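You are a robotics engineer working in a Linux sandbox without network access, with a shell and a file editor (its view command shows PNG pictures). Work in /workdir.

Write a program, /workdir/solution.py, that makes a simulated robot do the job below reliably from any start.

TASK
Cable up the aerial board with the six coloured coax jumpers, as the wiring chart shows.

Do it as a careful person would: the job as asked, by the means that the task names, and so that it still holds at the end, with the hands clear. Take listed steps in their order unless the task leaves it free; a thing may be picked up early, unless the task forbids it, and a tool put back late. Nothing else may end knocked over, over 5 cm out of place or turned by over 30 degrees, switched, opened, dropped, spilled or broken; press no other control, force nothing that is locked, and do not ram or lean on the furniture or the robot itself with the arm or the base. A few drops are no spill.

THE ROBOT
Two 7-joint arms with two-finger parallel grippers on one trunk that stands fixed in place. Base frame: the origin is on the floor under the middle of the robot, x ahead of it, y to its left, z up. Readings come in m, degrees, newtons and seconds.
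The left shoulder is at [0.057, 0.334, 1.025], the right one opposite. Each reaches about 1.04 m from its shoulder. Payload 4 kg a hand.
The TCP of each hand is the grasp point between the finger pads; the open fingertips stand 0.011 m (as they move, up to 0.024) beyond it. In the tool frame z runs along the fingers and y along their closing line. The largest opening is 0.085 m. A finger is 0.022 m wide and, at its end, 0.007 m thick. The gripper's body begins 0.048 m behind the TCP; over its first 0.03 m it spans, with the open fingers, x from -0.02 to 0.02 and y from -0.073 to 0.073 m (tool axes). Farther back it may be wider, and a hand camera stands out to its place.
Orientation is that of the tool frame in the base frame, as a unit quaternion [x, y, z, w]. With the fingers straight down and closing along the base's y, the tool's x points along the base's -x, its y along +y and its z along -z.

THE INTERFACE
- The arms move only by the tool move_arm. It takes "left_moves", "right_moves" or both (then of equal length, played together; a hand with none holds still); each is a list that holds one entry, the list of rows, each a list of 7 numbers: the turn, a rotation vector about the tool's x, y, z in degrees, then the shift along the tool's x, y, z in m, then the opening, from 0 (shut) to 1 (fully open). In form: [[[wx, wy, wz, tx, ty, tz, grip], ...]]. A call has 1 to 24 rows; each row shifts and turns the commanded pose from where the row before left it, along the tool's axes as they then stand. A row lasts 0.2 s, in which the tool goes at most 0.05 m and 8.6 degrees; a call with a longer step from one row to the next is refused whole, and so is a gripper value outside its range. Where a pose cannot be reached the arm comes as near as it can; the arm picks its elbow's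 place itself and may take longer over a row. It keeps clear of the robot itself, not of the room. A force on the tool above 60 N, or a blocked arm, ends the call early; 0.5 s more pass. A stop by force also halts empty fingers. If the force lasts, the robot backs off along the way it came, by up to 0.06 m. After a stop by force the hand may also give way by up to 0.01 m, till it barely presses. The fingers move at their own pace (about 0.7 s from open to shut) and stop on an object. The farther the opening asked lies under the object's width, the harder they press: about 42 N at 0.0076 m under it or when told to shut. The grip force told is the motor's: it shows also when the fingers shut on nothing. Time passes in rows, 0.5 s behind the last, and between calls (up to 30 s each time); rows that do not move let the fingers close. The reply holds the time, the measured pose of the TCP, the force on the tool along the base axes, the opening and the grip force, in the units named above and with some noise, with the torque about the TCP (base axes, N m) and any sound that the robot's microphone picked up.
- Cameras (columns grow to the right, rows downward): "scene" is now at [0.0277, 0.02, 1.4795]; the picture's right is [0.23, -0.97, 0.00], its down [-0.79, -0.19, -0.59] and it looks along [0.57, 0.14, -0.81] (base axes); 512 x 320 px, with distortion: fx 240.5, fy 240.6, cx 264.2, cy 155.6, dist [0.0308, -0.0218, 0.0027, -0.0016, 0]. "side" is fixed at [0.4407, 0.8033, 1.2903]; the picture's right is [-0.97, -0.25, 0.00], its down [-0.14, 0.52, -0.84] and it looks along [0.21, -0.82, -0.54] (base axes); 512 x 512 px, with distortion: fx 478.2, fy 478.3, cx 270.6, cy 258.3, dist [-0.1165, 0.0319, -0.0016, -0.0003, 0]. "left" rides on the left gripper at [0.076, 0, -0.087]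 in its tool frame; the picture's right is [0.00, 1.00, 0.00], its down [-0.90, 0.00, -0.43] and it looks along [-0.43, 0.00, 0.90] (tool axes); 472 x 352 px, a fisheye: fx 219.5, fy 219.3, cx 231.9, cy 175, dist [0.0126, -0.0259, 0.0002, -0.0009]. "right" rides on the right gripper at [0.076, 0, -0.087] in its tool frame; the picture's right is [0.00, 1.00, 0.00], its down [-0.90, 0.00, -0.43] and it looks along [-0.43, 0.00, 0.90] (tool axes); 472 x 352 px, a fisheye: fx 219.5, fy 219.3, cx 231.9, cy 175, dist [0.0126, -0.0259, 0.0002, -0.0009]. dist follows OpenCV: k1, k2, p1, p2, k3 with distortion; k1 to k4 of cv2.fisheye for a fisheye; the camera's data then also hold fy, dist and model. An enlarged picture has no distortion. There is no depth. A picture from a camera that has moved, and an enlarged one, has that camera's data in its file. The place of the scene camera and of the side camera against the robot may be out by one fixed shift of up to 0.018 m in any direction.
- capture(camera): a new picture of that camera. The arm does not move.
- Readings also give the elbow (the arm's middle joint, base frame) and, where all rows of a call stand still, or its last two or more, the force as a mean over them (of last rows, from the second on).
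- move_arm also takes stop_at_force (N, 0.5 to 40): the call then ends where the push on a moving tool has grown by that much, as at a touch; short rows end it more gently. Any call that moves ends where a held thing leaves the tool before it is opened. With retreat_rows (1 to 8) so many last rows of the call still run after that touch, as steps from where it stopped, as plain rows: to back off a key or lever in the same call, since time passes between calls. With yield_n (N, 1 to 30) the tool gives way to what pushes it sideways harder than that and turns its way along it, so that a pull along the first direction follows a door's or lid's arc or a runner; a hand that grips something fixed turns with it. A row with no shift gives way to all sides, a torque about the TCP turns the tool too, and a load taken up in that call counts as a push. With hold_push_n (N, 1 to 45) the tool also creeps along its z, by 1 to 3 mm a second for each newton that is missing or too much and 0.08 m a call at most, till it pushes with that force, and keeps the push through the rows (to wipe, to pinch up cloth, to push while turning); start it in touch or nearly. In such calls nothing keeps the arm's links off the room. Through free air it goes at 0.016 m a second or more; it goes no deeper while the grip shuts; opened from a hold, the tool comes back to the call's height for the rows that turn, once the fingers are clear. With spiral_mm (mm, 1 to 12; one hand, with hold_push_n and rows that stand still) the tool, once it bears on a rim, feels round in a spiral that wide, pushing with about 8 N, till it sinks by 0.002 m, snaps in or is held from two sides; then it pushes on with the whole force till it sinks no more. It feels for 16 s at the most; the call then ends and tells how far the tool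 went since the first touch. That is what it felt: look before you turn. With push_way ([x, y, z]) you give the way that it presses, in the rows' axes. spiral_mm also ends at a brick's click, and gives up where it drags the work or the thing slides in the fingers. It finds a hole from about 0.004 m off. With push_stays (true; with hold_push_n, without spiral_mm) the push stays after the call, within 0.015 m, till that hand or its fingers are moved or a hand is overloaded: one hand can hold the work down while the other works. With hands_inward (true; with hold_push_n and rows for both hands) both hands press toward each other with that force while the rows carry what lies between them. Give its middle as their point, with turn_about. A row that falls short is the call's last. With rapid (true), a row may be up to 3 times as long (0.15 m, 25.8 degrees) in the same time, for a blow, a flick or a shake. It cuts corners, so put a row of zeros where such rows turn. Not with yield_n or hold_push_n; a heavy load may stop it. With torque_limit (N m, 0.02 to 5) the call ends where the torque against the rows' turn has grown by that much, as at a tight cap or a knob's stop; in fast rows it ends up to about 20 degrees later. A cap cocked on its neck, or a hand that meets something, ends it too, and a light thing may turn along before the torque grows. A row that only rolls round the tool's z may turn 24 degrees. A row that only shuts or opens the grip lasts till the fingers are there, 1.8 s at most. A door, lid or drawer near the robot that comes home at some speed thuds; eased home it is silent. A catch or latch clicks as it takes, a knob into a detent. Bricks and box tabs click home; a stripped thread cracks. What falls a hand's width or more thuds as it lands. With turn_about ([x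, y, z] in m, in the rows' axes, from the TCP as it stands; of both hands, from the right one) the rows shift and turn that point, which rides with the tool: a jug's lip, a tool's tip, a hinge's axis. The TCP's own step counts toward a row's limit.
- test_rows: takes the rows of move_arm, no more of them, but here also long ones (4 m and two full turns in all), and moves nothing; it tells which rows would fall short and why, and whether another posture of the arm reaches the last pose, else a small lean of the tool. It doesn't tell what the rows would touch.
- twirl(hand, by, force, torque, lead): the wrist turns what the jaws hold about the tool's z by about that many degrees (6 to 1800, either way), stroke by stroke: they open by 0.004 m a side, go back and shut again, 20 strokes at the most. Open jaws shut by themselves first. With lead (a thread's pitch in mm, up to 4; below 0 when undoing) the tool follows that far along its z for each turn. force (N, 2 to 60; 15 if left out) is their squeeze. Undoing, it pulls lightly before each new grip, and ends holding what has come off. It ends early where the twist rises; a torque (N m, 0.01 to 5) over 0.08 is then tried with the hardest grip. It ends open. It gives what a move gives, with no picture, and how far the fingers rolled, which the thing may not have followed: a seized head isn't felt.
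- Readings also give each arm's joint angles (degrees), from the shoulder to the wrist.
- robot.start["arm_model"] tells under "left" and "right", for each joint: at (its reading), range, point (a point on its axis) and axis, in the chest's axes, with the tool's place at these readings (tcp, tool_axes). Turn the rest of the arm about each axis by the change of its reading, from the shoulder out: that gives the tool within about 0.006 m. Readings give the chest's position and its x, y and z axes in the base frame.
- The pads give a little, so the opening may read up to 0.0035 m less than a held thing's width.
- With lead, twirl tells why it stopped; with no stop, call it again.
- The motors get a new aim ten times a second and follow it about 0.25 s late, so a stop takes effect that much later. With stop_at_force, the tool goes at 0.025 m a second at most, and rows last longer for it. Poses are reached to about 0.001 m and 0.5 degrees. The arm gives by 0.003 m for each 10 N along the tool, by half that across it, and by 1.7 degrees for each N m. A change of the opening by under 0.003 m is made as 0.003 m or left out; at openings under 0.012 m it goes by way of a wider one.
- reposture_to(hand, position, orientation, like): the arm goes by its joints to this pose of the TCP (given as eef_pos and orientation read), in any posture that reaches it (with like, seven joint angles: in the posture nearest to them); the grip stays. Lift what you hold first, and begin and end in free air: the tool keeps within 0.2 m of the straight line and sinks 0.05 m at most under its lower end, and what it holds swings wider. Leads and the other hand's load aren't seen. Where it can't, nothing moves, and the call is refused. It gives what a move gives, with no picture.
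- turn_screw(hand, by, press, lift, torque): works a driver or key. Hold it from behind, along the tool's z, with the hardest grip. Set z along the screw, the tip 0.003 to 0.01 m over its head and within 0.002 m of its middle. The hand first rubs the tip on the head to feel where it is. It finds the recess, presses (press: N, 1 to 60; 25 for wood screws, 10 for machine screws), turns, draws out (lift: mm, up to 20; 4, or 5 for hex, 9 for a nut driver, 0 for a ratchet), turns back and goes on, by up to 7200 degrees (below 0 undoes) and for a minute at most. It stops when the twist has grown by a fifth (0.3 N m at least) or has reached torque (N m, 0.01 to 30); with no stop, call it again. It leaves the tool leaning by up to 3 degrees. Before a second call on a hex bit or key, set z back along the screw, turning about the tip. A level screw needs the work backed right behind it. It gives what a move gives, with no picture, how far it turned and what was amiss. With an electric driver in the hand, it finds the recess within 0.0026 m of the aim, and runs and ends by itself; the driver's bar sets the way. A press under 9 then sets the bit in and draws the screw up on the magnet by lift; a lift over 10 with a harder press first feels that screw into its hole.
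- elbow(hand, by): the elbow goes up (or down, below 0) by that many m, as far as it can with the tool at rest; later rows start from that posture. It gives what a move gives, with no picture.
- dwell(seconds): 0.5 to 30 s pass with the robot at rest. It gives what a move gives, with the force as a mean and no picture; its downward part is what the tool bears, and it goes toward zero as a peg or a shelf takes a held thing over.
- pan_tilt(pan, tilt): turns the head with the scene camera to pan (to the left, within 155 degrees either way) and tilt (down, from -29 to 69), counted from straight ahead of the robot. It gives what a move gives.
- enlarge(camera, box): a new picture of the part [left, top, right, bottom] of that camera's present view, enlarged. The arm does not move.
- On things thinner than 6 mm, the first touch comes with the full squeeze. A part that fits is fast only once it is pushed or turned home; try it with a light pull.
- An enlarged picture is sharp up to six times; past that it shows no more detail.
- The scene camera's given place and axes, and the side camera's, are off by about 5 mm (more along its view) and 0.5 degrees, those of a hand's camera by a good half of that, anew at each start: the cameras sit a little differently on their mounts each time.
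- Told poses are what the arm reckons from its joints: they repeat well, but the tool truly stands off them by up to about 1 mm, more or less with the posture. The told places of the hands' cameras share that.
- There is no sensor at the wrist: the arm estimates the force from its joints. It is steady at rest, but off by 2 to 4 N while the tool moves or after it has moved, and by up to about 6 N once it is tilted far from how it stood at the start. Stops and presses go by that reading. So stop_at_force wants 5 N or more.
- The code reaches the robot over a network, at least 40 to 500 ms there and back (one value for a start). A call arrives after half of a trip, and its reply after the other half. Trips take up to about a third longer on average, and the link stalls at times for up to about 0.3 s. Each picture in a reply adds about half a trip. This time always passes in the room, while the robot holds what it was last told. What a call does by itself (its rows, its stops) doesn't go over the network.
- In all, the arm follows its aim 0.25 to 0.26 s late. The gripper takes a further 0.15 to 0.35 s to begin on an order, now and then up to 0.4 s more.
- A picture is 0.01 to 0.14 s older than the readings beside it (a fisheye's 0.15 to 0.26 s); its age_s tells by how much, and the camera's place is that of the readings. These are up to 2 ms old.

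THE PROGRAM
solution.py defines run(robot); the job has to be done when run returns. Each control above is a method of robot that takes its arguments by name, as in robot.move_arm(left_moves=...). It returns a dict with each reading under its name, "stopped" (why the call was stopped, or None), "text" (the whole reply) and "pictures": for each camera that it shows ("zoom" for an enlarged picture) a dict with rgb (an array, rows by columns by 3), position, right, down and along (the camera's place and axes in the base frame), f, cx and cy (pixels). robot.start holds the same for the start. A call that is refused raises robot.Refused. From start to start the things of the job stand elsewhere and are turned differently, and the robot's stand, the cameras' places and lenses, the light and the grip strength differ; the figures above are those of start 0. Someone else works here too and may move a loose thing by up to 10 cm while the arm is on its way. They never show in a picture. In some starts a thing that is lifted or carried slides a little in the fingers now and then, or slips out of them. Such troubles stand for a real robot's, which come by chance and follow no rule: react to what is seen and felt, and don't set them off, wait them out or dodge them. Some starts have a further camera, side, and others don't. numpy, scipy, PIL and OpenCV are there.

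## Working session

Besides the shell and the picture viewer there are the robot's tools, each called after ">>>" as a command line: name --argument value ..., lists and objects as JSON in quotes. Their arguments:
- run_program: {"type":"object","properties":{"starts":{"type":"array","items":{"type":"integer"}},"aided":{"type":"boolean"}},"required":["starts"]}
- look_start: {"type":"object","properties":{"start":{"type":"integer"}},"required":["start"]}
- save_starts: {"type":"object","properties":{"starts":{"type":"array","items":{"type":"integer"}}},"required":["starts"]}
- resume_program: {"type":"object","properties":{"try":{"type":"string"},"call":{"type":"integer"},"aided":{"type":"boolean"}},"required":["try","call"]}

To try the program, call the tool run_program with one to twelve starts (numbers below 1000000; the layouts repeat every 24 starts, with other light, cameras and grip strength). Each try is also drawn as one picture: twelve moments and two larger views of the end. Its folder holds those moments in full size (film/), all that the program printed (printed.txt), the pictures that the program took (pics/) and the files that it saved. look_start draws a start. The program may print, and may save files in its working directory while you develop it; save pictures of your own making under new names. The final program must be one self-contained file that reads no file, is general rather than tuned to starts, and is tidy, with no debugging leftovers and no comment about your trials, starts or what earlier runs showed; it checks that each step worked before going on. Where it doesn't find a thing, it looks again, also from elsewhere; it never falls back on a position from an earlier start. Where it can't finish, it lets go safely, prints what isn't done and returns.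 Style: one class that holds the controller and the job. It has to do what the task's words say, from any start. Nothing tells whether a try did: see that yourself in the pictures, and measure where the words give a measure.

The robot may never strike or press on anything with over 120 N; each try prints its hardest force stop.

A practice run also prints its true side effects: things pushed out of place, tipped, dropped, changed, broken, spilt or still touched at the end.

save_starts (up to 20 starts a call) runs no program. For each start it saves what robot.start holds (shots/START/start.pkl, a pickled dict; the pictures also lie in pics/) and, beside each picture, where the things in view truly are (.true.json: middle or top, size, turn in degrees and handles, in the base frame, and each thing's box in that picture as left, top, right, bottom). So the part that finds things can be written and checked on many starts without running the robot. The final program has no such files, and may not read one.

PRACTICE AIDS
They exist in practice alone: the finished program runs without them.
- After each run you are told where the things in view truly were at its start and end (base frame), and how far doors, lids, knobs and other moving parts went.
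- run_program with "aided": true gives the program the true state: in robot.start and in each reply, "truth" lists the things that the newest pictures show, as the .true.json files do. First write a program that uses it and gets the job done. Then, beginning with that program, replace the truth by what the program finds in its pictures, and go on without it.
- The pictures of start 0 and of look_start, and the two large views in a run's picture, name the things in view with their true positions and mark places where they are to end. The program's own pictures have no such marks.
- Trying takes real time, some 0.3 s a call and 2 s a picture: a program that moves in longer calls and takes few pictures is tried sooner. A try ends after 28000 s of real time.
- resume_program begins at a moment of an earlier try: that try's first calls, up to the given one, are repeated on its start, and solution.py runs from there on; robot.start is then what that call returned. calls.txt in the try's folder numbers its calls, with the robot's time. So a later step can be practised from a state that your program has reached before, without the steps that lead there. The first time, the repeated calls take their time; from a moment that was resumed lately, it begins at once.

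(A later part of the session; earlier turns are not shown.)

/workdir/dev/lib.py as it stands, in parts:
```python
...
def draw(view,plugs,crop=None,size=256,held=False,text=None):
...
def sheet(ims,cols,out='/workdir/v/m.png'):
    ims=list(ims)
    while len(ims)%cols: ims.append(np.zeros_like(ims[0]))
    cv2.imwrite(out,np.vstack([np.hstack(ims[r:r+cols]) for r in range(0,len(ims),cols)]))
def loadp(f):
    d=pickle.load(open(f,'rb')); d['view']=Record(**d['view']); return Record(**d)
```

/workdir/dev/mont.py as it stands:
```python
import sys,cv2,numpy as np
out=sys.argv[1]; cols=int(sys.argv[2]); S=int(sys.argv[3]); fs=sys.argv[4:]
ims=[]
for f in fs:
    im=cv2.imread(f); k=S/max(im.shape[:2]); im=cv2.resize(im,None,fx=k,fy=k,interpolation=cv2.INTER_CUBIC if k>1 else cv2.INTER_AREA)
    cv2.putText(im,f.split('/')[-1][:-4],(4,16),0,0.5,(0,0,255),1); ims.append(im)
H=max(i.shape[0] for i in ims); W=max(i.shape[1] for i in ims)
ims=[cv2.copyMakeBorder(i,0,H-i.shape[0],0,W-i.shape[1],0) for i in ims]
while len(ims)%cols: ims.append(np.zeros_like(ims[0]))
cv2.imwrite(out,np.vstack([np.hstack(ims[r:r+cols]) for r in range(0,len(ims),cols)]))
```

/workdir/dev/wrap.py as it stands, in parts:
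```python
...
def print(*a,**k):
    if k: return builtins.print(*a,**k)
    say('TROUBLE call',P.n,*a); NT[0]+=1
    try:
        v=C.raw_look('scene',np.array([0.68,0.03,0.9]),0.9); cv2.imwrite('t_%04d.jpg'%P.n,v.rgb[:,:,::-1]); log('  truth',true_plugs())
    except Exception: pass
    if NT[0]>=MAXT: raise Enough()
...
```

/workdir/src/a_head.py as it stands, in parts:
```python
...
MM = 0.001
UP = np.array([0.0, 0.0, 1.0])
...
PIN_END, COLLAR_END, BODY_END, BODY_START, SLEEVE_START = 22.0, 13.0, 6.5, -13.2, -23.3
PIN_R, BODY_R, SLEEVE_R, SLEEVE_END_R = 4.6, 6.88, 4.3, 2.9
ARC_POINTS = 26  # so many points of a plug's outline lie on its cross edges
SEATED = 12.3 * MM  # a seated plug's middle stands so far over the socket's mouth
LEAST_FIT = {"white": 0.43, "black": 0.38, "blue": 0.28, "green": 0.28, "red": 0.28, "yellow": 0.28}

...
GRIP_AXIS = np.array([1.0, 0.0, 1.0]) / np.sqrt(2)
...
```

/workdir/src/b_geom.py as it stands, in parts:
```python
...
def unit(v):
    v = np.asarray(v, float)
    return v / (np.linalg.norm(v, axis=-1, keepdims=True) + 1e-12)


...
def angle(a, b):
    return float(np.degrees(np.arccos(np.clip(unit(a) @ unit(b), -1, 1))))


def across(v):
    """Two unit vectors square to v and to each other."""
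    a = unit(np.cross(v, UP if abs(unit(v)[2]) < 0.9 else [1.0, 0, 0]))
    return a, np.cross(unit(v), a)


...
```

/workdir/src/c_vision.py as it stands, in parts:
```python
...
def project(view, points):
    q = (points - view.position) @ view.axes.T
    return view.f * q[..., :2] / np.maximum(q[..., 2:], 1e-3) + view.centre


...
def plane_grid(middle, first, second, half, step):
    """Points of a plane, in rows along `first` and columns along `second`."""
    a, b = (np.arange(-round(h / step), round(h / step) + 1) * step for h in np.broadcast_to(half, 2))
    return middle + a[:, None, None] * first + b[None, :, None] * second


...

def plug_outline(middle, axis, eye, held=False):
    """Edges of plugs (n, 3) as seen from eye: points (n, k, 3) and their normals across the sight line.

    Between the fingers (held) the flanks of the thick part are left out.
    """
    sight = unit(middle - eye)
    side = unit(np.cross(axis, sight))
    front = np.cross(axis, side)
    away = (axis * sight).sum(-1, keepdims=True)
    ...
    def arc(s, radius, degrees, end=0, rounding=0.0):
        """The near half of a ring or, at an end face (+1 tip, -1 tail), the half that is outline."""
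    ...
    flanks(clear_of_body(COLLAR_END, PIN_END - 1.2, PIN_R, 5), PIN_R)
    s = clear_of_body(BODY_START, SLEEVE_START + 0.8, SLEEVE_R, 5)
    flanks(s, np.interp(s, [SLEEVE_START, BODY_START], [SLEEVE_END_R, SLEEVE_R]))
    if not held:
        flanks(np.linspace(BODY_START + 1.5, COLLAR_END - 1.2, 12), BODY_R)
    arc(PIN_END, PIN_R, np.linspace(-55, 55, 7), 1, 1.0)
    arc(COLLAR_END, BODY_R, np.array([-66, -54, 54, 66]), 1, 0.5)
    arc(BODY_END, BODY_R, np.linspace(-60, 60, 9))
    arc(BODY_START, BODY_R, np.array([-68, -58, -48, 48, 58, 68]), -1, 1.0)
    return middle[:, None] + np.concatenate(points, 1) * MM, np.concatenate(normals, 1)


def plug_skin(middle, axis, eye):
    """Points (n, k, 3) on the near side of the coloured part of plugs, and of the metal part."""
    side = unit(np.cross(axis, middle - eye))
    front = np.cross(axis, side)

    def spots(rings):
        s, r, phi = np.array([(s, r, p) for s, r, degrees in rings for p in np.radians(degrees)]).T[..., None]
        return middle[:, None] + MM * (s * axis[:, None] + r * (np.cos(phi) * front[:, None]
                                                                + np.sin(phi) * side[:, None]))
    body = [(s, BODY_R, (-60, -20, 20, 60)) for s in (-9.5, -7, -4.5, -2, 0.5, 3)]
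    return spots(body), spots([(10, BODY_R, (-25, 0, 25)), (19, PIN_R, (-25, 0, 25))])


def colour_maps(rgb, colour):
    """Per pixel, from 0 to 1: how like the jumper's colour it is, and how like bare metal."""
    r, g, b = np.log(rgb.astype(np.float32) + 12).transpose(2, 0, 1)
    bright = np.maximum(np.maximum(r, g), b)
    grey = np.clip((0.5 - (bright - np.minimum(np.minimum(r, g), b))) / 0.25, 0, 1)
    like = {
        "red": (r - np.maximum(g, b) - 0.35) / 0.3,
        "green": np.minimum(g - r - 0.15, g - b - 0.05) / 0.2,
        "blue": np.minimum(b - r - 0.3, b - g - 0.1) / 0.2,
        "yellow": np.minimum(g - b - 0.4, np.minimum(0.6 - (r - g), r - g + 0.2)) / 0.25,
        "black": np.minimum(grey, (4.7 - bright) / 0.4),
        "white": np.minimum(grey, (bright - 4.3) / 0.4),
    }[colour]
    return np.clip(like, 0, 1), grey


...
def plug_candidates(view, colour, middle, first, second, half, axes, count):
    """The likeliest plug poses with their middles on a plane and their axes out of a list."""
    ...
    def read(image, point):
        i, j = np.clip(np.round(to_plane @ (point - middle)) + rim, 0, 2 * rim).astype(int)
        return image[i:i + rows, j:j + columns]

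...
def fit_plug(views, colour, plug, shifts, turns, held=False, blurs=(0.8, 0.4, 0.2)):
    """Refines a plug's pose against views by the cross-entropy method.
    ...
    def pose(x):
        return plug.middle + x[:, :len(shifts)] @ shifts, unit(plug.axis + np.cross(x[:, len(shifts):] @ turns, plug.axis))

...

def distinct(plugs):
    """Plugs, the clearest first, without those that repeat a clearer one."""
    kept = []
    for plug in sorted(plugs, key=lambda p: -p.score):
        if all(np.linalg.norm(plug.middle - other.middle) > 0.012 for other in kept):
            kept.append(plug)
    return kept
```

```bash
cd /workdir; grep -v "   move" runs/017_start4/log.txt | cut -c1-170 | sed -n 12,70p; echo; tail -n +28 runs/017_start5/log.txt | cut -c1-170 | head -40; cd runs/017_start4; python ../../dev/mont.py /workdir/v/m.png 3 500 $(ls o_*hang* | head -5) $(ls t_* | head -1)
```

```text
38 74    reposture right [ 0.47 -0.42  1.12] [-26.  15. -20.  76.   5.  90. -83.] [-26.  16. -19.  75.   5.  90. -82.]
38 74 board [0.6196 0.0425 0.7913 2.2886] {'scene': array([ 0.5, -7.4, -4.5,  5.2,  3.6,  2.9]), 'left': array([ 0.8,  1.1,  5.8,  0.1, -2.4,  2.8]), 'right': array([ 2.2
38 74 board [0.6196 0.0425 0.7913 2.3028] {'scene': array([ 1.2, -7.5, -4.4,  5.1,  2.8,  2.8]), 'left': array([ 0.7,  1.1,  5.8,  0.1, -2. ,  2.6]), 'right': array([ 2.2
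38 74 fixtures [(array([0.702 , 0.501 , 0.7406]), 90, array([0.075, 0.146, 0.047]))]
39 74 == step white {'left': None, 'right': None} 0
39 74 pick_up
44 74   lying [ 0.8595 -0.1176  0.7475] -68 0.68 err [-2.5  1.4  0.5] tilt 90
45 74   lying [ 0.8597 -0.1178  0.7475] -68 0.67 err [-2.3  1.2  0.5] tilt 90
45 74   lying [ 0.8155 -0.1358  0.7475] -68 0.65 err [-1.5  1.2  0.5] tilt 90
45 74   grasp right 3.3 [ 0.8109 -0.142   0.7702] z [ 0.2059  0.2221 -0.953 ] y [-0.8935 -0.3545 -0.2756] x [ 0.399  -0.9083 -0.1255] D 0.700
47 86    reposture right [ 0.801 -0.153  1.   ] [  7.  51.  -8.  41.  -5.  65. -76.] [  6.  52.  -8.  40.  -6.  66. -75.]
49 88   lying [ 0.8164 -0.1361  0.7475] -68 0.54 err [-0.6  0.9  0.5] tilt 90
49 88   grasp right 3.4 [ 0.8119 -0.1423  0.7702] z [ 0.2055  0.2224 -0.953 ] y [-0.8929 -0.356  -0.2756] x [ 0.4006 -0.9076 -0.1255] D 0.701
56 103 == step white {'left': None, 'right': False} 0
56 103 take_hanging left
57 108    reposture right [ 0.556 -0.058  1.191] [  75.   10.   61.   91.  -33.   45. -144.] [  74.    7.   59.   92.  -29.   44. -146.]
59 115    reposture left [0.519 0.087 1.047] [  79.   14.   69.  118.  -70.   30. -103.] [  78.   10.   67.  119.  -66.   28. -104.]
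61 116   hanging None [(array([ 0.645, -0.001,  0.967]), 9), (array([ 0.57 , -0.047,  1.173]), 63)]
63 119   hanging None [(array([ 0.645, -0.001,  0.966]), 9), (array([ 0.57 , -0.047,  1.173]), 63)]
65 122   hanging [0.6412 0.0007 0.9684] [-0.0885 -0.1337 -0.9871] 9 0.43 err [-3.8  1.7  2.4] tilt 9
67 125   hanging [ 0.6539 -0.0097  0.9607] [-0.1749 -0.0312 -0.9841] 10 0.48 err [ 9.9 -7.7 -5.3] tilt 9
69 127   hanging [0.6427 0.0002 0.9672] [-0.053  -0.1433 -0.9883] 9 0.48 err [-1.3  2.2  2.2] tilt 9
71 130   hanging [ 0.6525 -0.0092  0.9613] [-0.1903 -0.0226 -0.9815] 11 0.45 err [ 8.5 -7.2 -3.7] tilt 9
73 132   hanging [ 0.6424 -0.0004  0.9669] [-0.0619 -0.135  -0.9889] 9 0.46 err [-1.6  1.6  1.9] tilt 9
75 134   hanging [ 0.6517 -0.0099  0.9606] [-0.1848 -0.0207 -0.9825] 11 0.46 err [ 8.7 -7.9 -4.4] tilt 9
77 138   hanging [ 0.6498 -0.013   0.9637] [-0.1502 -0.0431 -0.9877] 9 0.48 err [ 2.8 -2.  -1.3] tilt 8
79 140   hanging [ 0.6445 -0.006   0.967 ] [-0.0358 -0.1786 -0.9833] 10 0.46 err [-1.5  1.   2. ] tilt 10
81 142   hanging [ 0.6444 -0.0032  0.9646] [-0.1086 -0.1053 -0.9885] 9 0.49 err [ 0.4 -0.2  0.6] tilt 9
83 145   hanging [ 0.6469 -0.0051  0.9635] [-0.1256 -0.105  -0.9865] 9 0.48 err [ 2.9 -2.1 -0.5] tilt 9
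85 147   hanging [ 0.6459 -0.0047  0.9638] [-0.1265 -0.0803 -0.9887] 9 0.47 err [ 2.9 -1.7 -0.2] tilt 9
87 150   held left [ 5.2  0.5 17.9] ang 45.5 False score 0.17 tilt 8 err [ 1.9 -0.8  0. ] tilt 9
87 150 == step white {'left': False, 'right': False} 0
87 150 hand_over left
89 154 == step white {'left': None, 'right': False} 0
89 154 take_hanging left
91 158    reposture left [0.519 0.087 1.047] [  79.   14.   69.  118.  -70.   30. -103.] [  79.   10.   67.  119.  -66.   28. -105.]
93 159   hanging None [(array([ 0.643, -0.003,  0.964]), 9), (array([ 0.57 , -0.047,  1.173]), 64)]
95 162   hanging None [(array([ 0.643, -0.003,  0.964]), 9), (array([ 0.57 , -0.047,  1.173]), 64)]
97 165   hanging [ 0.6393 -0.0003  0.9659] [-0.0828 -0.133  -0.9877] 9 0.44 err [-3.7  2.7  2.9] tilt 9
99 168   hanging [ 0.6531 -0.0116  0.9582] [-0.2035 -0.0024 -0.9791] 12 0.46 err [10.1 -8.6 -4.8] tilt 9
101 170   hanging [ 0.6421 -0.0027  0.9654] [-0.1008 -0.1089 -0.9889] 9 0.45 err [-0.9  2.3  2.4] tilt 8
103 172   hanging [ 0.641  -0.0011  0.9655] [-0.0669 -0.1476 -0.9868] 9 0.48 err [-2.   2.9  2.5] tilt 9
105 175   hanging [ 0.6455 -0.0054  0.9632] [-0.1291 -0.0764 -0.9887] 9 0.46 err [ 2.5 -1.4  0.2] tilt 9
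107 177   hanging [ 0.6454 -0.0049  0.9632] [-0.1381 -0.0897 -0.9863] 9 0.5 err [ 2.4 -0.9  0.2] tilt 9
109 180   held left [ 4.8  0.3 20.4] ang 46.8 False score 0.18 tilt 9 err [ 2.4 -1.3 -0.9] tilt 9
109 180 == step white {'left': False, 'right': False} 0
109 180 hand_over left
111 184 == step white {'left': None, 'right': False} 0
111 184 take_hanging left
113 188    reposture left [0.519 0.087 1.047] [  79.   14.   69.  118.  -70.   30. -103.] [  78.   10.   66.  119.  -65.   28. -105.]
115 189   hanging None [(array([ 0.643, -0.003,  0.963]), 9), (array([ 0.57 , -0.047,  1.173]), 64)]
117 192   hanging None [(array([ 0.643, -0.003,  0.963]), 9), (array([ 0.57 , -0.047,  1.172]), 64)]
119 195   hanging [ 0.6409 -0.0011  0.9651] [-0.0931 -0.1289 -0.9873] 9 0.46 err [-2.1  1.9  2.1] tilt 9
121 198   hanging [0.6402 0.0003 0.9655] [-0.0761 -0.1316 -0.9884] 9 0.45 err [-2.8  3.3  2.5] tilt 9
123 201   hanging [ 0.6457 -0.0049  0.9626] [-0.1208 -0.0799 -0.9895] 8 0.48 err [ 2.7 -1.9 -0.4] tilt 9
125 203   hanging [ 0.6444 -0.0034  0.9631] [-0.0945 -0.1199 -0.9883] 9 0.48 err [ 1.4 -0.4  0.1] tilt 9
127 206   held left [ 5.8  0.5 16.8] ang 46.9 False score 0.16 tilt 9 err [0.4 0.  0.4] tilt 9
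127 206 == step white {'left': False, 'right': False} 0
127 206 hand_over left

50 96    move left 2 [0.8541, 0.0353, 0.7812] [  8.  78.  -5.  28. -34.  53. -85.] [-2.3, 0.3, 1.5] 0.0284
51 97    move left 1 [0.861, 0.0265, 0.7709] [  9.  81.  -5.  24. -34.  54. -86.] [-3.5, 1.3, 1.6] 0.0284
52 99    move left 3 [0.8606, 0.0269, 0.7703] [  9.  81.  -5.  25. -34.  53. -86.] [-3.4, 1.4, 1.2] 0.014
53 100    move left 3 [0.8485, 0.0499, 0.8009] [  7.  74.  -6.  35. -34.  51. -83.] [-3.5, 1.0, 1.2] 0.014
54 105    move left 18 [0.8479, 0.0492, 1.1807] [  4.  47. -10.  39. -38.  52. -82.] [-4.6, 1.6, 1.5] 0.0135
54 105 == step white {'left': False, 'right': None} 0
54 105 take_hanging right
54 105 TROUBLE call 54 white jumper: reposture_to was refused: it found no way there; nothing moved
55 105   truth [(array([0.864, 0.031, 1.165]), 102), (array([0.859, 0.118, 0.917]), 3)]
56 107 == step white {'left': False, 'right': None} 0
56 107 take_hanging right
56 107 TROUBLE call 56 white jumper: reposture_to was refused: it found no way there; nothing moved
57 107   truth [(array([0.864, 0.03 , 1.165]), 102), (array([0.846, 0.104, 0.919]), 8)]
58 109 == step white {'left': False, 'right': None} 0
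58 109 take_hanging right
58 109 TROUBLE call 58 white jumper: reposture_to was refused: it found no way there; nothing moved
59 109   truth [(array([0.864, 0.03 , 1.165]), 102), (array([0.846, 0.102, 0.919]), 9)]
60 110 == step white {'left': False, 'right': None} 0
60 110 take_hanging right
60 110 TROUBLE call 60 white jumper: reposture_to was refused: it found no way there; nothing moved
61 110   truth [(array([0.864, 0.03 , 1.165]), 102), (array([0.846, 0.102, 0.919]), 9)]
62 112 == step white {'left': False, 'right': None} 0
62 112 take_hanging right
62 112 TROUBLE call 62 white jumper: reposture_to was refused: it found no way there; nothing moved
63 112   truth [(array([0.864, 0.03 , 1.165]), 102), (array([0.846, 0.102, 0.919]), 9)]
64 114 == step white {'left': False, 'right': None} 0
64 114 take_hanging right
64 114 TROUBLE call 64 white jumper: reposture_to was refused: it found no way there; nothing moved
65 114   truth [(array([0.864, 0.03 , 1.165]), 102), (array([0.846, 0.102, 0.919]), 9)]
66 116 == step white {'left': False, 'right': None} 0
66 116 take_hanging right
66 116 TROUBLE call 66 white jumper: reposture_to was refused: it found no way there; nothing moved
67 116   truth [(array([0.864, 0.03 , 1.165]), 102), (array([0.846, 0.102, 0.919]), 9)]
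68 118 == step white {'left': False, 'right': None} 0
68 118 take_hanging right
68 118 TROUBLE call 68 white jumper: reposture_to was refused: it found no way there; nothing moved
69 118   truth [(array([0.864, 0.03 , 1.165]), 102), (array([0.846, 0.102, 0.919]), 9)]
69 118 end: calls 69 clock 118.2 seated 0
```

View /workdir/v/m.png

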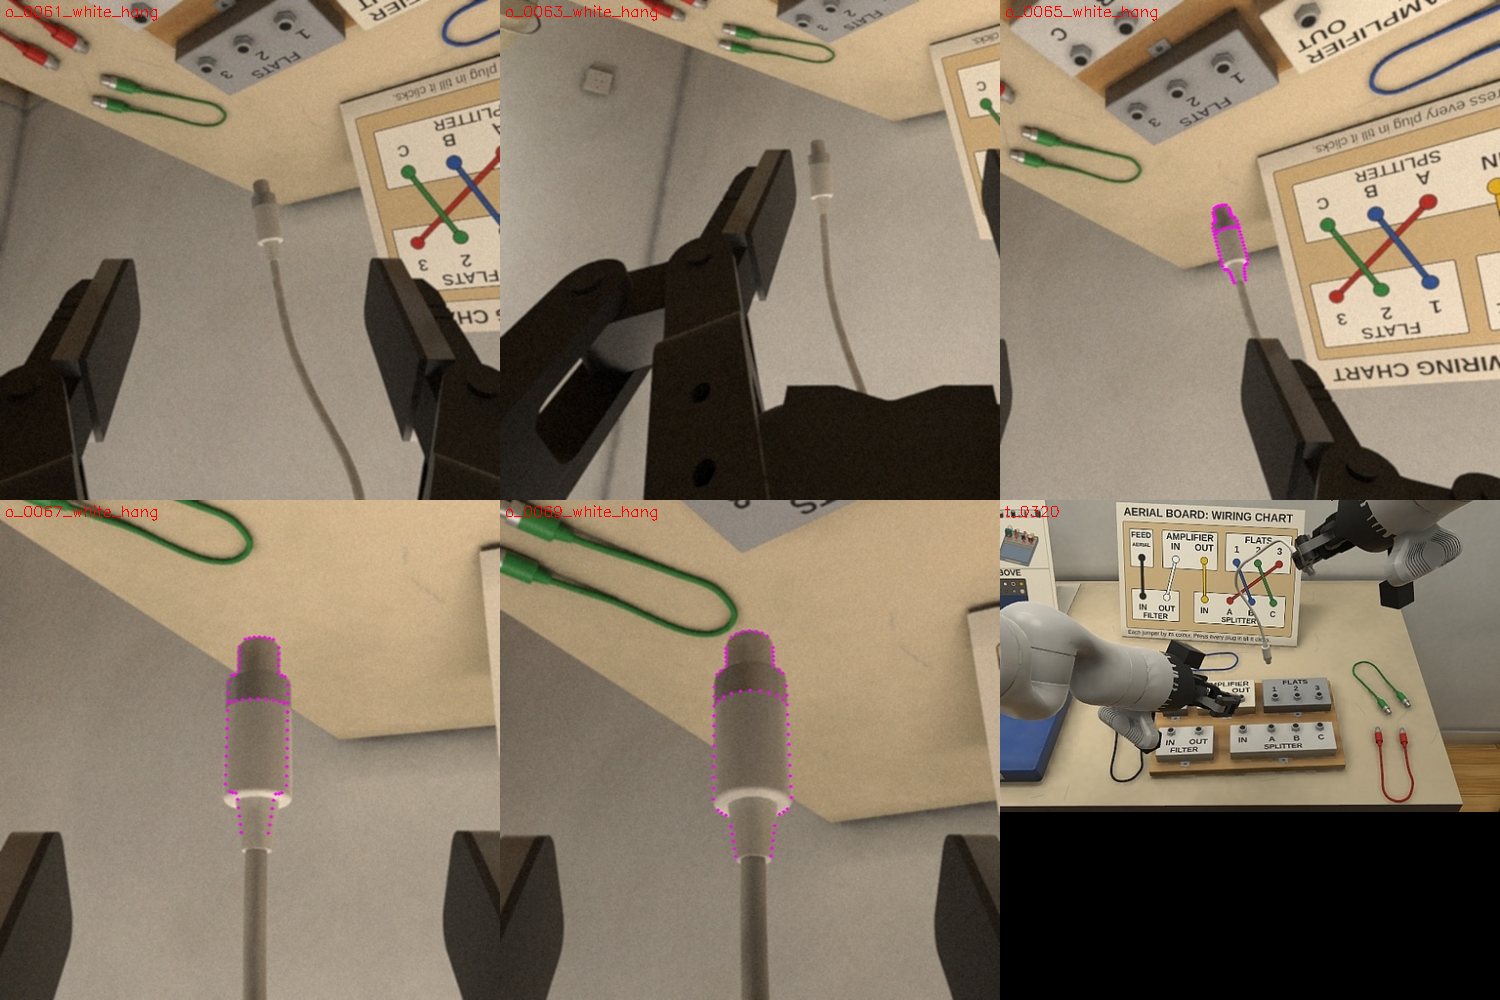

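```bash
cd /workdir/runs/017_start4; python ../../dev/mont.py /workdir/v/m.png 3 512 $(ls o_*held* | head -3) o_0077* o_0085* ../014_start4/o_0153*; grep -E "held|TROUBLE" log.txt | cut -c1-150 | head -20
```

```text
87 150   held left [ 5.2  0.5 17.9] ang 45.5 False score 0.17 tilt 8 err [ 1.9 -0.8  0. ] tilt 9
109 180   held left [ 4.8  0.3 20.4] ang 46.8 False score 0.18 tilt 9 err [ 2.4 -1.3 -0.9] tilt 9
127 206   held left [ 5.8  0.5 16.8] ang 46.9 False score 0.16 tilt 9 err [0.4 0.  0.4] tilt 9
149 236   held left [ 5.6  0.4 18.4] ang 48.3 False score 0.16 tilt 9 err [ 0.8 -0.1  0.8] tilt 9
175 271   held left [ 4.6  0.3 18.5] ang 48.1 False score 0.18 tilt 9 err [ 0.9 -0.6  0.3] tilt 9
193 297   held left [ 5.9  0.6 18.8] ang 46.5 False score 0.21 tilt 9 err [ 2.  -1.   0.3] tilt 9
211 322   held left [ 6.2  0.5 18.3] ang 45.7 False score 0.20 tilt 9 err [ 1.1 -0.3  0.3] tilt 9
235 354   held left [ 3.9  0.5 20.9] ang 47.5 False score 0.20 tilt 9 err [ 1.3 -1.   0.7] tilt 9
253 380   held left [ 3.8  0.6 19.7] ang 49.1 False score 0.18 tilt 9 err [0.9 0.5 0.6] tilt 9
271 406   held left [ 5.9  0.6 18.8] ang 49.2 False score 0.18 tilt 9 err [ 0.3 -0.   0.1] tilt 9
289 432   held left [ 5.5  0.8 16.4] ang 44.8 False score 0.18 tilt 9 err [ 2.1 -0.6  0.2] tilt 10
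307 458   held left [ 5.5  0.6 18.7] ang 48.0 False score 0.21 tilt 9 err [ 1.7 -0.2 -0.4] tilt 9
319 476 TROUBLE call 319 yellow jumper: the hanging plug was not found
333 494 TROUBLE call 333 yellow jumper: the hanging plug was not found
347 512 TROUBLE call 347 yellow jumper: the hanging plug was not found
361 531 TROUBLE call 361 yellow jumper: the hanging plug was not found
375 549 TROUBLE call 375 yellow jumper: the hanging plug was not found
389 568 TROUBLE call 389 yellow jumper: the hanging plug was not found
403 586 TROUBLE call 403 yellow jumper: the hanging plug was not found
417 604 TROUBLE call 417 yellow jumper: the hanging plug was not found
```

View /workdir/v/m.png

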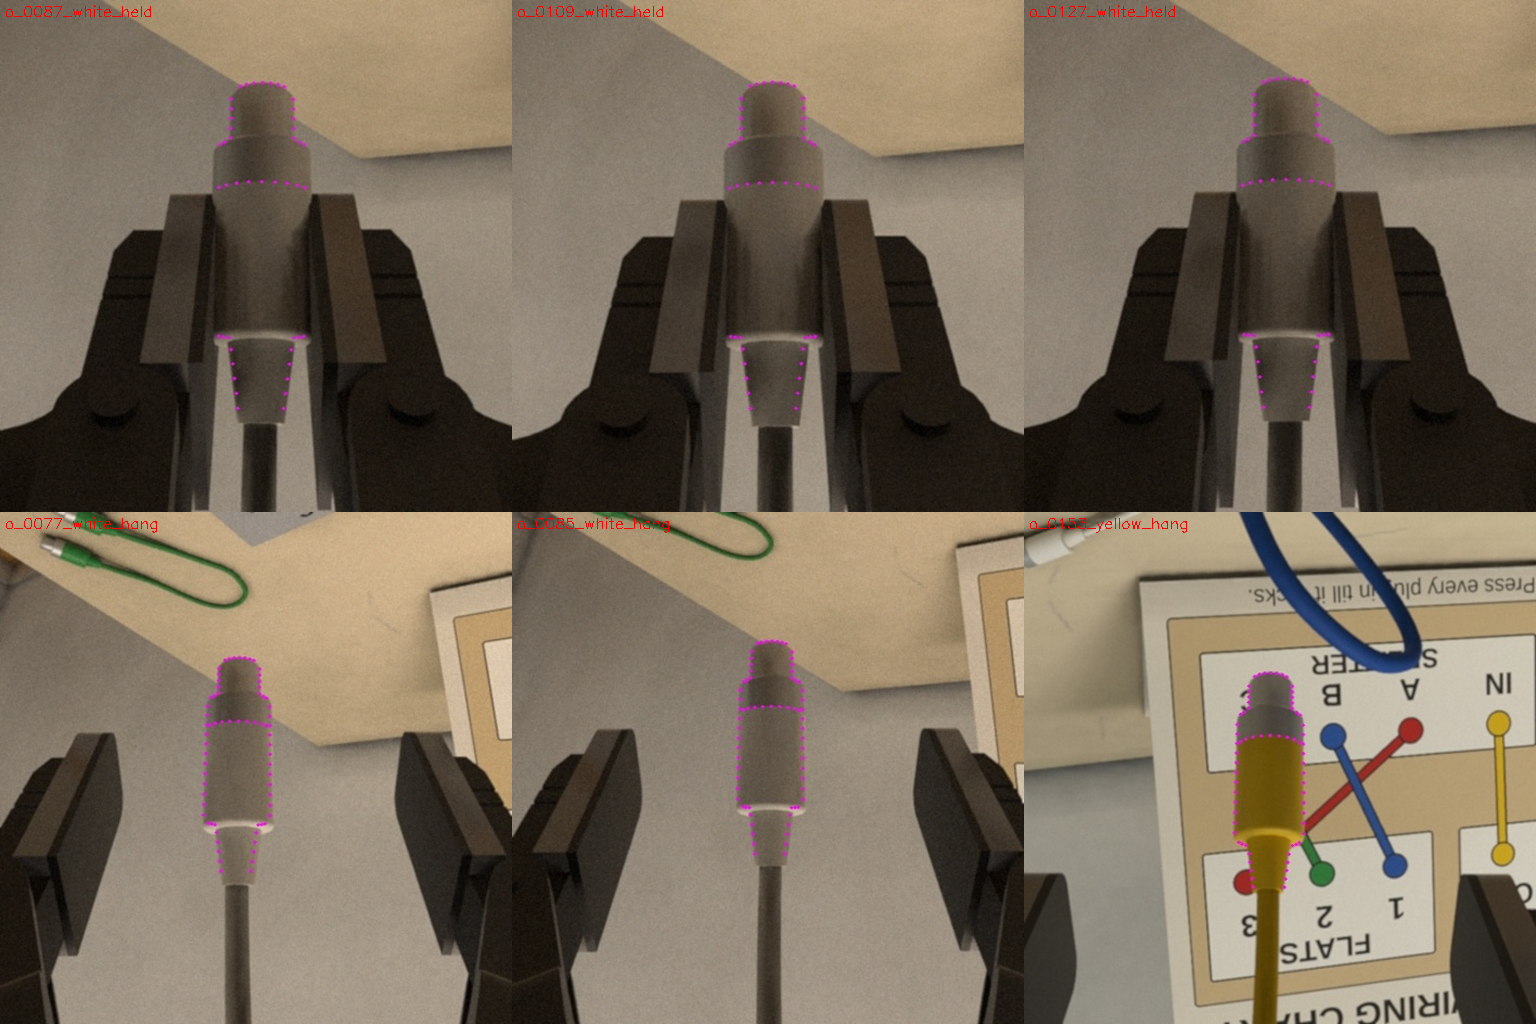

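```bash
cd /workdir && cat > dev/t_fit.py <<'E'
exec(open('/workdir/dev/lib.py').read())
import os,collections
if len(sys.argv)>2: exec(open(sys.argv[2]).read())
rng=np.random.default_rng(0)
res=collections.defaultdict(list); ims=[]
files=[f for pat in sys.argv[1].split(',') for f in sorted(glob.glob(f'runs/{pat}/o_*_h*.jpg'))]
cnt=collections.Counter()
for f in files:
    n,col,kind=os.path.basename(f)[2:-4].split('_'); p=os.path.dirname(f)+f'/v_{n}.pkl'
    if not os.path.exists(p): continue
    V=loadp(p); v=V.view; hand=V.camera
    if not V.truth or (col=='yellow' and '017' in f): continue
    t,tilt=min(V.truth,key=lambda t:np.linalg.norm(t[0]-V.point)); dist=np.linalg.norm(t-v.position)
    if np.linalg.norm(t-V.point)>0.1: continue
    sight=unit(t-v.position); pos,axes=V.pose[hand]
    if kind=='hang': kind='far' if dist>0.19 else 'near' if dist>0.145 else 'in'
    key=(col,kind); cnt[key,os.path.dirname(f)]+=1
    if cnt[key,os.path.dirname(f)]>7: continue
    if kind=='held':
        g=Record(middle=t+axes@(rng.uniform(-3,3,3)*[1,0,1]*MM),axis=axes@GRIP_AXIS)
        g.middle=g.middle-axes[:,1]*((g.middle-pos)@axes[:,1])
        q=fit_held(v,col,g,axes)
    else:
        q=find_hanging(v,col,V.point,*((0.085,np.arange(-0.07,0.08,0.02)) if kind=='far' else (0.02,(-0.01,0,0.01))))
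    e=(q.middle-t)/MM; d=e@sight
    res[key].append((d,np.linalg.norm(e-d*sight),angle(q.axis,-UP)-tilt,q.score))
    if abs(d)>3 or res[key][-1][1]>3: ims.append(draw(v,[q],0.035,256,kind=='held',f'{n} {kind} {d:.1f} {q.score:.2f}'))
for k,r in sorted(res.items()):
    r=np.array(r); print(k,len(r),'depth %.1f+-%.1f max %.1f'%(r[:,0].mean(),r[:,0].std(),np.abs(r[:,0]).max()),'across max %.1f'%r[:,1].max(),'tilt %.1f+-%.1f'%(r[:,2].mean(),r[:,2].std()),'score %.2f-%.2f'%(r[:,3].min(),r[:,3].max()))
if ims: sheet(ims[:24],6)
E
python - <<'E'
def sub(path,a,b):
    s=open(path).read(); assert s.count(a)==1,(path,a,s.count(a)); open(path,'w').write(s.replace(a,b))
sub('/workdir/src/c_vision.py','def distinct(plugs):','''def find_hanging(view, colour, expected, half, depths):
    """The likeliest plug that hangs round a point."""
    colour = SHADED.get(colour, colour)
    sight = unit(expected - view.position)
    first, second = across(sight)
    axes = unit(np.tan(np.radians(np.arange(-35, 36, 7)))[:, None] * first - UP)
    guesses = [guess for depth in depths for guess in
               plug_candidates(view, colour, expected + depth * sight, first, second, half, axes, 2)]
    guesses.sort(key=lambda guess: -guess.score)
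    plugs = [fit_plug([view], colour, guess, [MM * first, MM * second, 0.008 * unit(guess.middle - view.position)],
                      [0.06 * sight, 0.15 * first]) for guess in guesses[:4]]
    return max(plugs, key=lambda plug: plug.score)


def fit_held(view, colour, plug, axes):
    """Refines the pose of a plug that lies between the fingers of a tool with these axes."""
    x, y, z = axes.T
    return fit_plug([view], SHADED.get(colour, colour), plug, [3 * MM * x, 0.4 * MM * y, 3 * MM * z],
                    [0.1 * y, 0.01 * np.cross(y, plug.axis)], True, (1.2, 0.6, 0.3, 0.15))


def distinct(plugs):''')
sub('/workdir/src/c_vision.py','''        "black": np.minimum(grey,''','''        "grey": grey,
        "black": np.minimum(grey,''')
sub('/workdir/src/a_head.py','''LEAST_FIT =''','''SHADED = {"white": "grey"}  # how a colour looks on a plug that stands upright
LEAST_FIT =''')
E
time python dev/t_fit.py '013*,014*,017*'
```

```text
('blue', 'far') 2 depth 18.9+-15.6 max 34.5 across max 1.3 tilt 3.5+-0.1 score 0.58-0.61
('blue', 'held') 5 depth 2.0+-0.8 max 3.0 across max 0.8 tilt -0.2+-3.3 score 0.32-0.52
('blue', 'in') 1 depth -0.5+-0.0 max 0.5 across max 1.0 tilt -0.5+-0.0 score 0.71-0.71
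('blue', 'near') 5 depth -0.3+-0.7 max 1.1 across max 1.3 tilt 1.2+-2.2 score 0.62-0.77
('white', 'far') 7 depth 8.1+-12.8 max 26.7 across max 1.5 tilt 1.3+-1.7 score 0.35-0.44
('white', 'held') 7 depth 1.1+-0.8 max 2.0 across max 1.0 tilt -0.0+-0.3 score 0.28-0.32
('white', 'in') 7 depth 2.0+-2.1 max 3.8 across max 1.4 tilt 0.1+-0.6 score 0.46-0.50
('white', 'near') 7 depth 6.1+-8.0 max 14.1 across max 1.5 tilt 1.1+-1.1 score 0.45-0.48
('yellow', 'far') 2 depth 11.6+-10.9 max 22.5 across max 1.2 tilt 4.0+-0.2 score 0.54-0.61
('yellow', 'held') 3 depth 1.8+-0.5 max 2.3 across max 0.7 tilt 2.0+-1.4 score 0.49-0.63
('yellow', 'in') 1 depth -0.5+-0.0 max 0.5 across max 0.5 tilt -0.3+-0.0 score 0.75-0.75
('yellow', 'near') 5 depth -0.1+-0.4 max 0.6 across max 0.9 tilt 1.0+-1.4 score 0.66-0.74
real	0m19.435s
user	0m17.469s
sys	0m1.879s
```

```bash
cd /workdir && cat > dev/var1.py <<'E'
import os,inspect
src=open('/workdir/src/c_vision.py').read()
i=src.index('def plug_outline'); j=src.index('def plug_skin'); code=src[i:j]
SH=float(os.environ.get('SH',1.3)); NS=int(os.environ.get('NS',5)); NE=int(os.environ.get('NE',5)); NC=int(os.environ.get('NC',0)); SAT=float(os.environ.get('SAT',0.2))
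BODY_START=float(os.environ.get('BS',BODY_START)); SLEEVE_START=float(os.environ.get('SS',SLEEVE_START)); SLEEVE_R=float(os.environ.get('SR',SLEEVE_R)); RD=float(os.environ.get('RD',1.0))
code=code.replace('-1, 1.0)','-1, RD)').replace("    return middle[:, None] +","""    if NS: arc(BODY_START + SH, BODY_R, np.linspace(-45, 45, NS))
    if NE: arc(SLEEVE_START, SLEEVE_END_R, np.linspace(-70, 70, NE))
    if NC: arc(COLLAR_END, BODY_R, np.linspace(-25, 25, NC))
    return middle[:, None] +""")
exec(code); ARC_POINTS=26+NS+NE+NC
def contrast(step): return step/(step+SAT)
E
(echo A; NS=5 NE=5 python dev/t_fit.py '013*,014*,017*' dev/var1.py > /tmp/a.txt & NS=0 NE=5 python dev/t_fit.py '013*,014*,017*' dev/var1.py > /tmp/b.txt; wait; cat /tmp/a.txt; echo B; cat /tmp/b.txt); cat dev/t_prof.py | head -30
```

```text
A
('blue', 'far') 2 depth 13.0+-12.0 max 25.0 across max 1.1 tilt 6.4+-0.4 score 0.51-0.54
('blue', 'held') 5 depth -0.0+-1.7 max 2.3 across max 1.2 tilt 0.2+-3.3 score 0.27-0.43
('blue', 'in') 1 depth -0.3+-0.0 max 0.3 across max 1.1 tilt 0.2+-0.0 score 0.66-0.66
('blue', 'near') 5 depth 0.2+-0.8 max 1.6 across max 1.3 tilt 1.4+-2.5 score 0.58-0.72
('white', 'far') 7 depth -3.9+-4.3 max 7.3 across max 1.2 tilt 0.3+-0.8 score 0.33-0.43
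('white', 'held') 7 depth -0.7+-0.5 max 1.4 across max 1.5 tilt 1.4+-1.0 score 0.25-0.32
('white', 'in') 7 depth -2.2+-0.5 max 2.8 across max 1.6 tilt -0.3+-0.3 score 0.42-0.46
('white', 'near') 7 depth -2.8+-0.8 max 4.2 across max 1.4 tilt -0.2+-0.4 score 0.43-0.47
('yellow', 'far') 2 depth 1.6+-2.4 max 4.0 across max 1.7 tilt 3.6+-2.3 score 0.50-0.56
('yellow', 'held') 3 depth -0.4+-0.2 max 0.6 across max 0.7 tilt 2.4+-1.8 score 0.42-0.55
('yellow', 'in') 1 depth 0.1+-0.0 max 0.1 across max 0.4 tilt 0.3+-0.0 score 0.71-0.71
('yellow', 'near') 5 depth 0.8+-0.3 max 1.2 across max 1.0 tilt 1.6+-1.6 score 0.59-0.69
B
('blue', 'far') 2 depth 19.1+-15.5 max 34.6 across max 1.3 tilt 3.4+-0.1 score 0.53-0.56
('blue', 'held') 5 depth 1.9+-0.9 max 3.1 across max 0.8 tilt -0.2+-3.3 score 0.28-0.47
('blue', 'in') 1 depth 0.4+-0.0 max 0.4 across max 0.9 tilt -0.4+-0.0 score 0.66-0.66
('blue', 'near') 5 depth -0.2+-0.7 max 0.9 across max 1.3 tilt 1.1+-2.1 score 0.58-0.71
('white', 'far') 7 depth -5.4+-26.5 max 64.8 across max 67.3 tilt 5.2+-10.2 score 0.32-0.43
('white', 'held') 7 depth 1.0+-1.0 max 2.5 across max 1.0 tilt 0.0+-0.4 score 0.26-0.29
('white', 'in') 7 depth 3.4+-2.0 max 6.9 across max 1.1 tilt 0.2+-0.6 score 0.43-0.46
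('white', 'near') 7 depth 4.0+-8.0 max 13.9 across max 1.4 tilt 0.9+-1.2 score 0.42-0.46
('yellow', 'far') 2 depth 2.1+-1.6 max 3.7 across max 1.5 tilt 2.2+-2.0 score 0.50-0.57
('yellow', 'held') 3 depth 0.8+-1.5 max 2.4 across max 0.7 tilt 1.1+-1.0 score 0.42-0.57
('yellow', 'in') 1 depth -0.6+-0.0 max 0.6 across max 0.5 tilt -0.1+-0.0 score 0.71-0.71
('yellow', 'near') 5 depth -0.1+-0.8 max 1.1 across max 1.0 tilt 1.1+-1.4 score 0.61-0.69
exec(open('/workdir/dev/lib.py').read())
ims=[]
for n in (65,81,69,84):
    d=loadp('runs/013_start4/v_%04d.pkl'%n); v=d.view; held=n in (69,84)
    c=min([t[0] for t in d.truth],key=lambda c:np.linalg.norm(c-d.point))
    sight=unit(c-v.position); a,b=across(sight)
    ax={65:[0,.165,-.986],81:[-.03,.12,-.99],69:[0,.165,-.986],84:[-.03,.12,-.99]}[n]
    p=fit_plug([v],'blue',Record(middle=c,axis=unit(ax)),[MM*a,MM*b],[0.03*sight],held,(0.8,0.4,0.2,0.1))
    side=unit(np.cross(p.axis,sight))
    g=plane_grid(p.middle,-p.axis,side,(0.027,0.010),0.00005)
    im=cv2.remap(v.rgb,project(v,g).astype(np.float32),None,cv2.INTER_CUBIC)[:,:,::-1].copy()
    im=(255*(im/255.)**0.7).astype(np.uint8)
    P,N=plug_outline(p.middle[None],p.axis[None],v.position,False); P=P[0]
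    nrm=np.cross(p.axis,side); r=P-v.position; Q=v.position+r*((p.middle-v.position)@nrm/(r@nrm))[:,None]-p.middle
    for q in Q: cv2.circle(im,(int(q@side/5e-5+200),int(-q@p.axis/5e-5+540)),2,(255,0,255),-1)
    for s in range(-26,27,2): cv2.putText(im,str(s),(0,540-s*20+4),0,0.4,(0,0,255),1)
    ims.append(im); print(n,p.score,(p.middle-c)*1000,angle(p.axis,sight))
sheet(ims,4)
```

```bash
cd /workdir && cat > dev/t_prof.py <<'E'
exec(open('/workdir/dev/lib.py').read())
exec(open('/workdir/dev/var1.py').read())
ims=[]
for run,n,col,held in (('017',85,'white',0),('017',69,'white',0),('017',87,'white',1),('014',153,'yellow',0),('014',156,'yellow',1),('014',91,'blue',1)):
    d=loadp('runs/%s_start4/v_%04d.pkl'%(run,n)); v=d.view
    c=min([t[0] for t in d.truth],key=lambda c:np.linalg.norm(c-d.point)); axes=d.pose[d.camera][1]
    sight=unit(c-v.position)
    p=fit_held(v,col,Record(middle=c,axis=axes@GRIP_AXIS),axes) if held else find_hanging(v,col,c,0.01,(0,))
    side=unit(np.cross(p.axis,sight))
    g=plane_grid(p.middle,-p.axis,side,(0.027,0.008),0.00005)
    im=cv2.remap(v.rgb,project(v,g).astype(np.float32),None,cv2.INTER_CUBIC)[:,:,::-1].copy()
    im=np.clip(255*(im/170.)**0.8,0,255).astype(np.uint8)
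    P,N=plug_outline(p.middle[None],p.axis[None],v.position,False); P=P[0]
    nrm=np.cross(p.axis,side); r=P-v.position; Q=v.position+r*((p.middle-v.position)@nrm/(r@nrm))[:,None]-p.middle
    for q in Q: cv2.circle(im,(int(q@side/5e-5+160),int(-q@p.axis/5e-5+540)),2,(255,0,255),-1)
    for s in range(-26,27,2): cv2.putText(im,str(s),(0,540-s*20+4),0,0.4,(0,0,255),1)
    ims.append(im); print(n,p.score,(p.middle-c)@sight*1000,angle(p.axis,sight))
sheet(ims,6)
E
python dev/t_prof.py
```

```text
85 0.430585652589798 -1.9929598791038088 76.84483877414931
69 0.4597947299480438 -1.6245676740198278 63.09371386462834
87 0.28061994910240173 -0.5386474567589941 81.76176820364546
153 0.6790377497673035 0.7141845764967749 71.4024339285685
156 0.5467179417610168 -0.6896669817339246 83.04113985263172
91 0.2967308759689331 -0.09941298394375792 79.19512546306606
```

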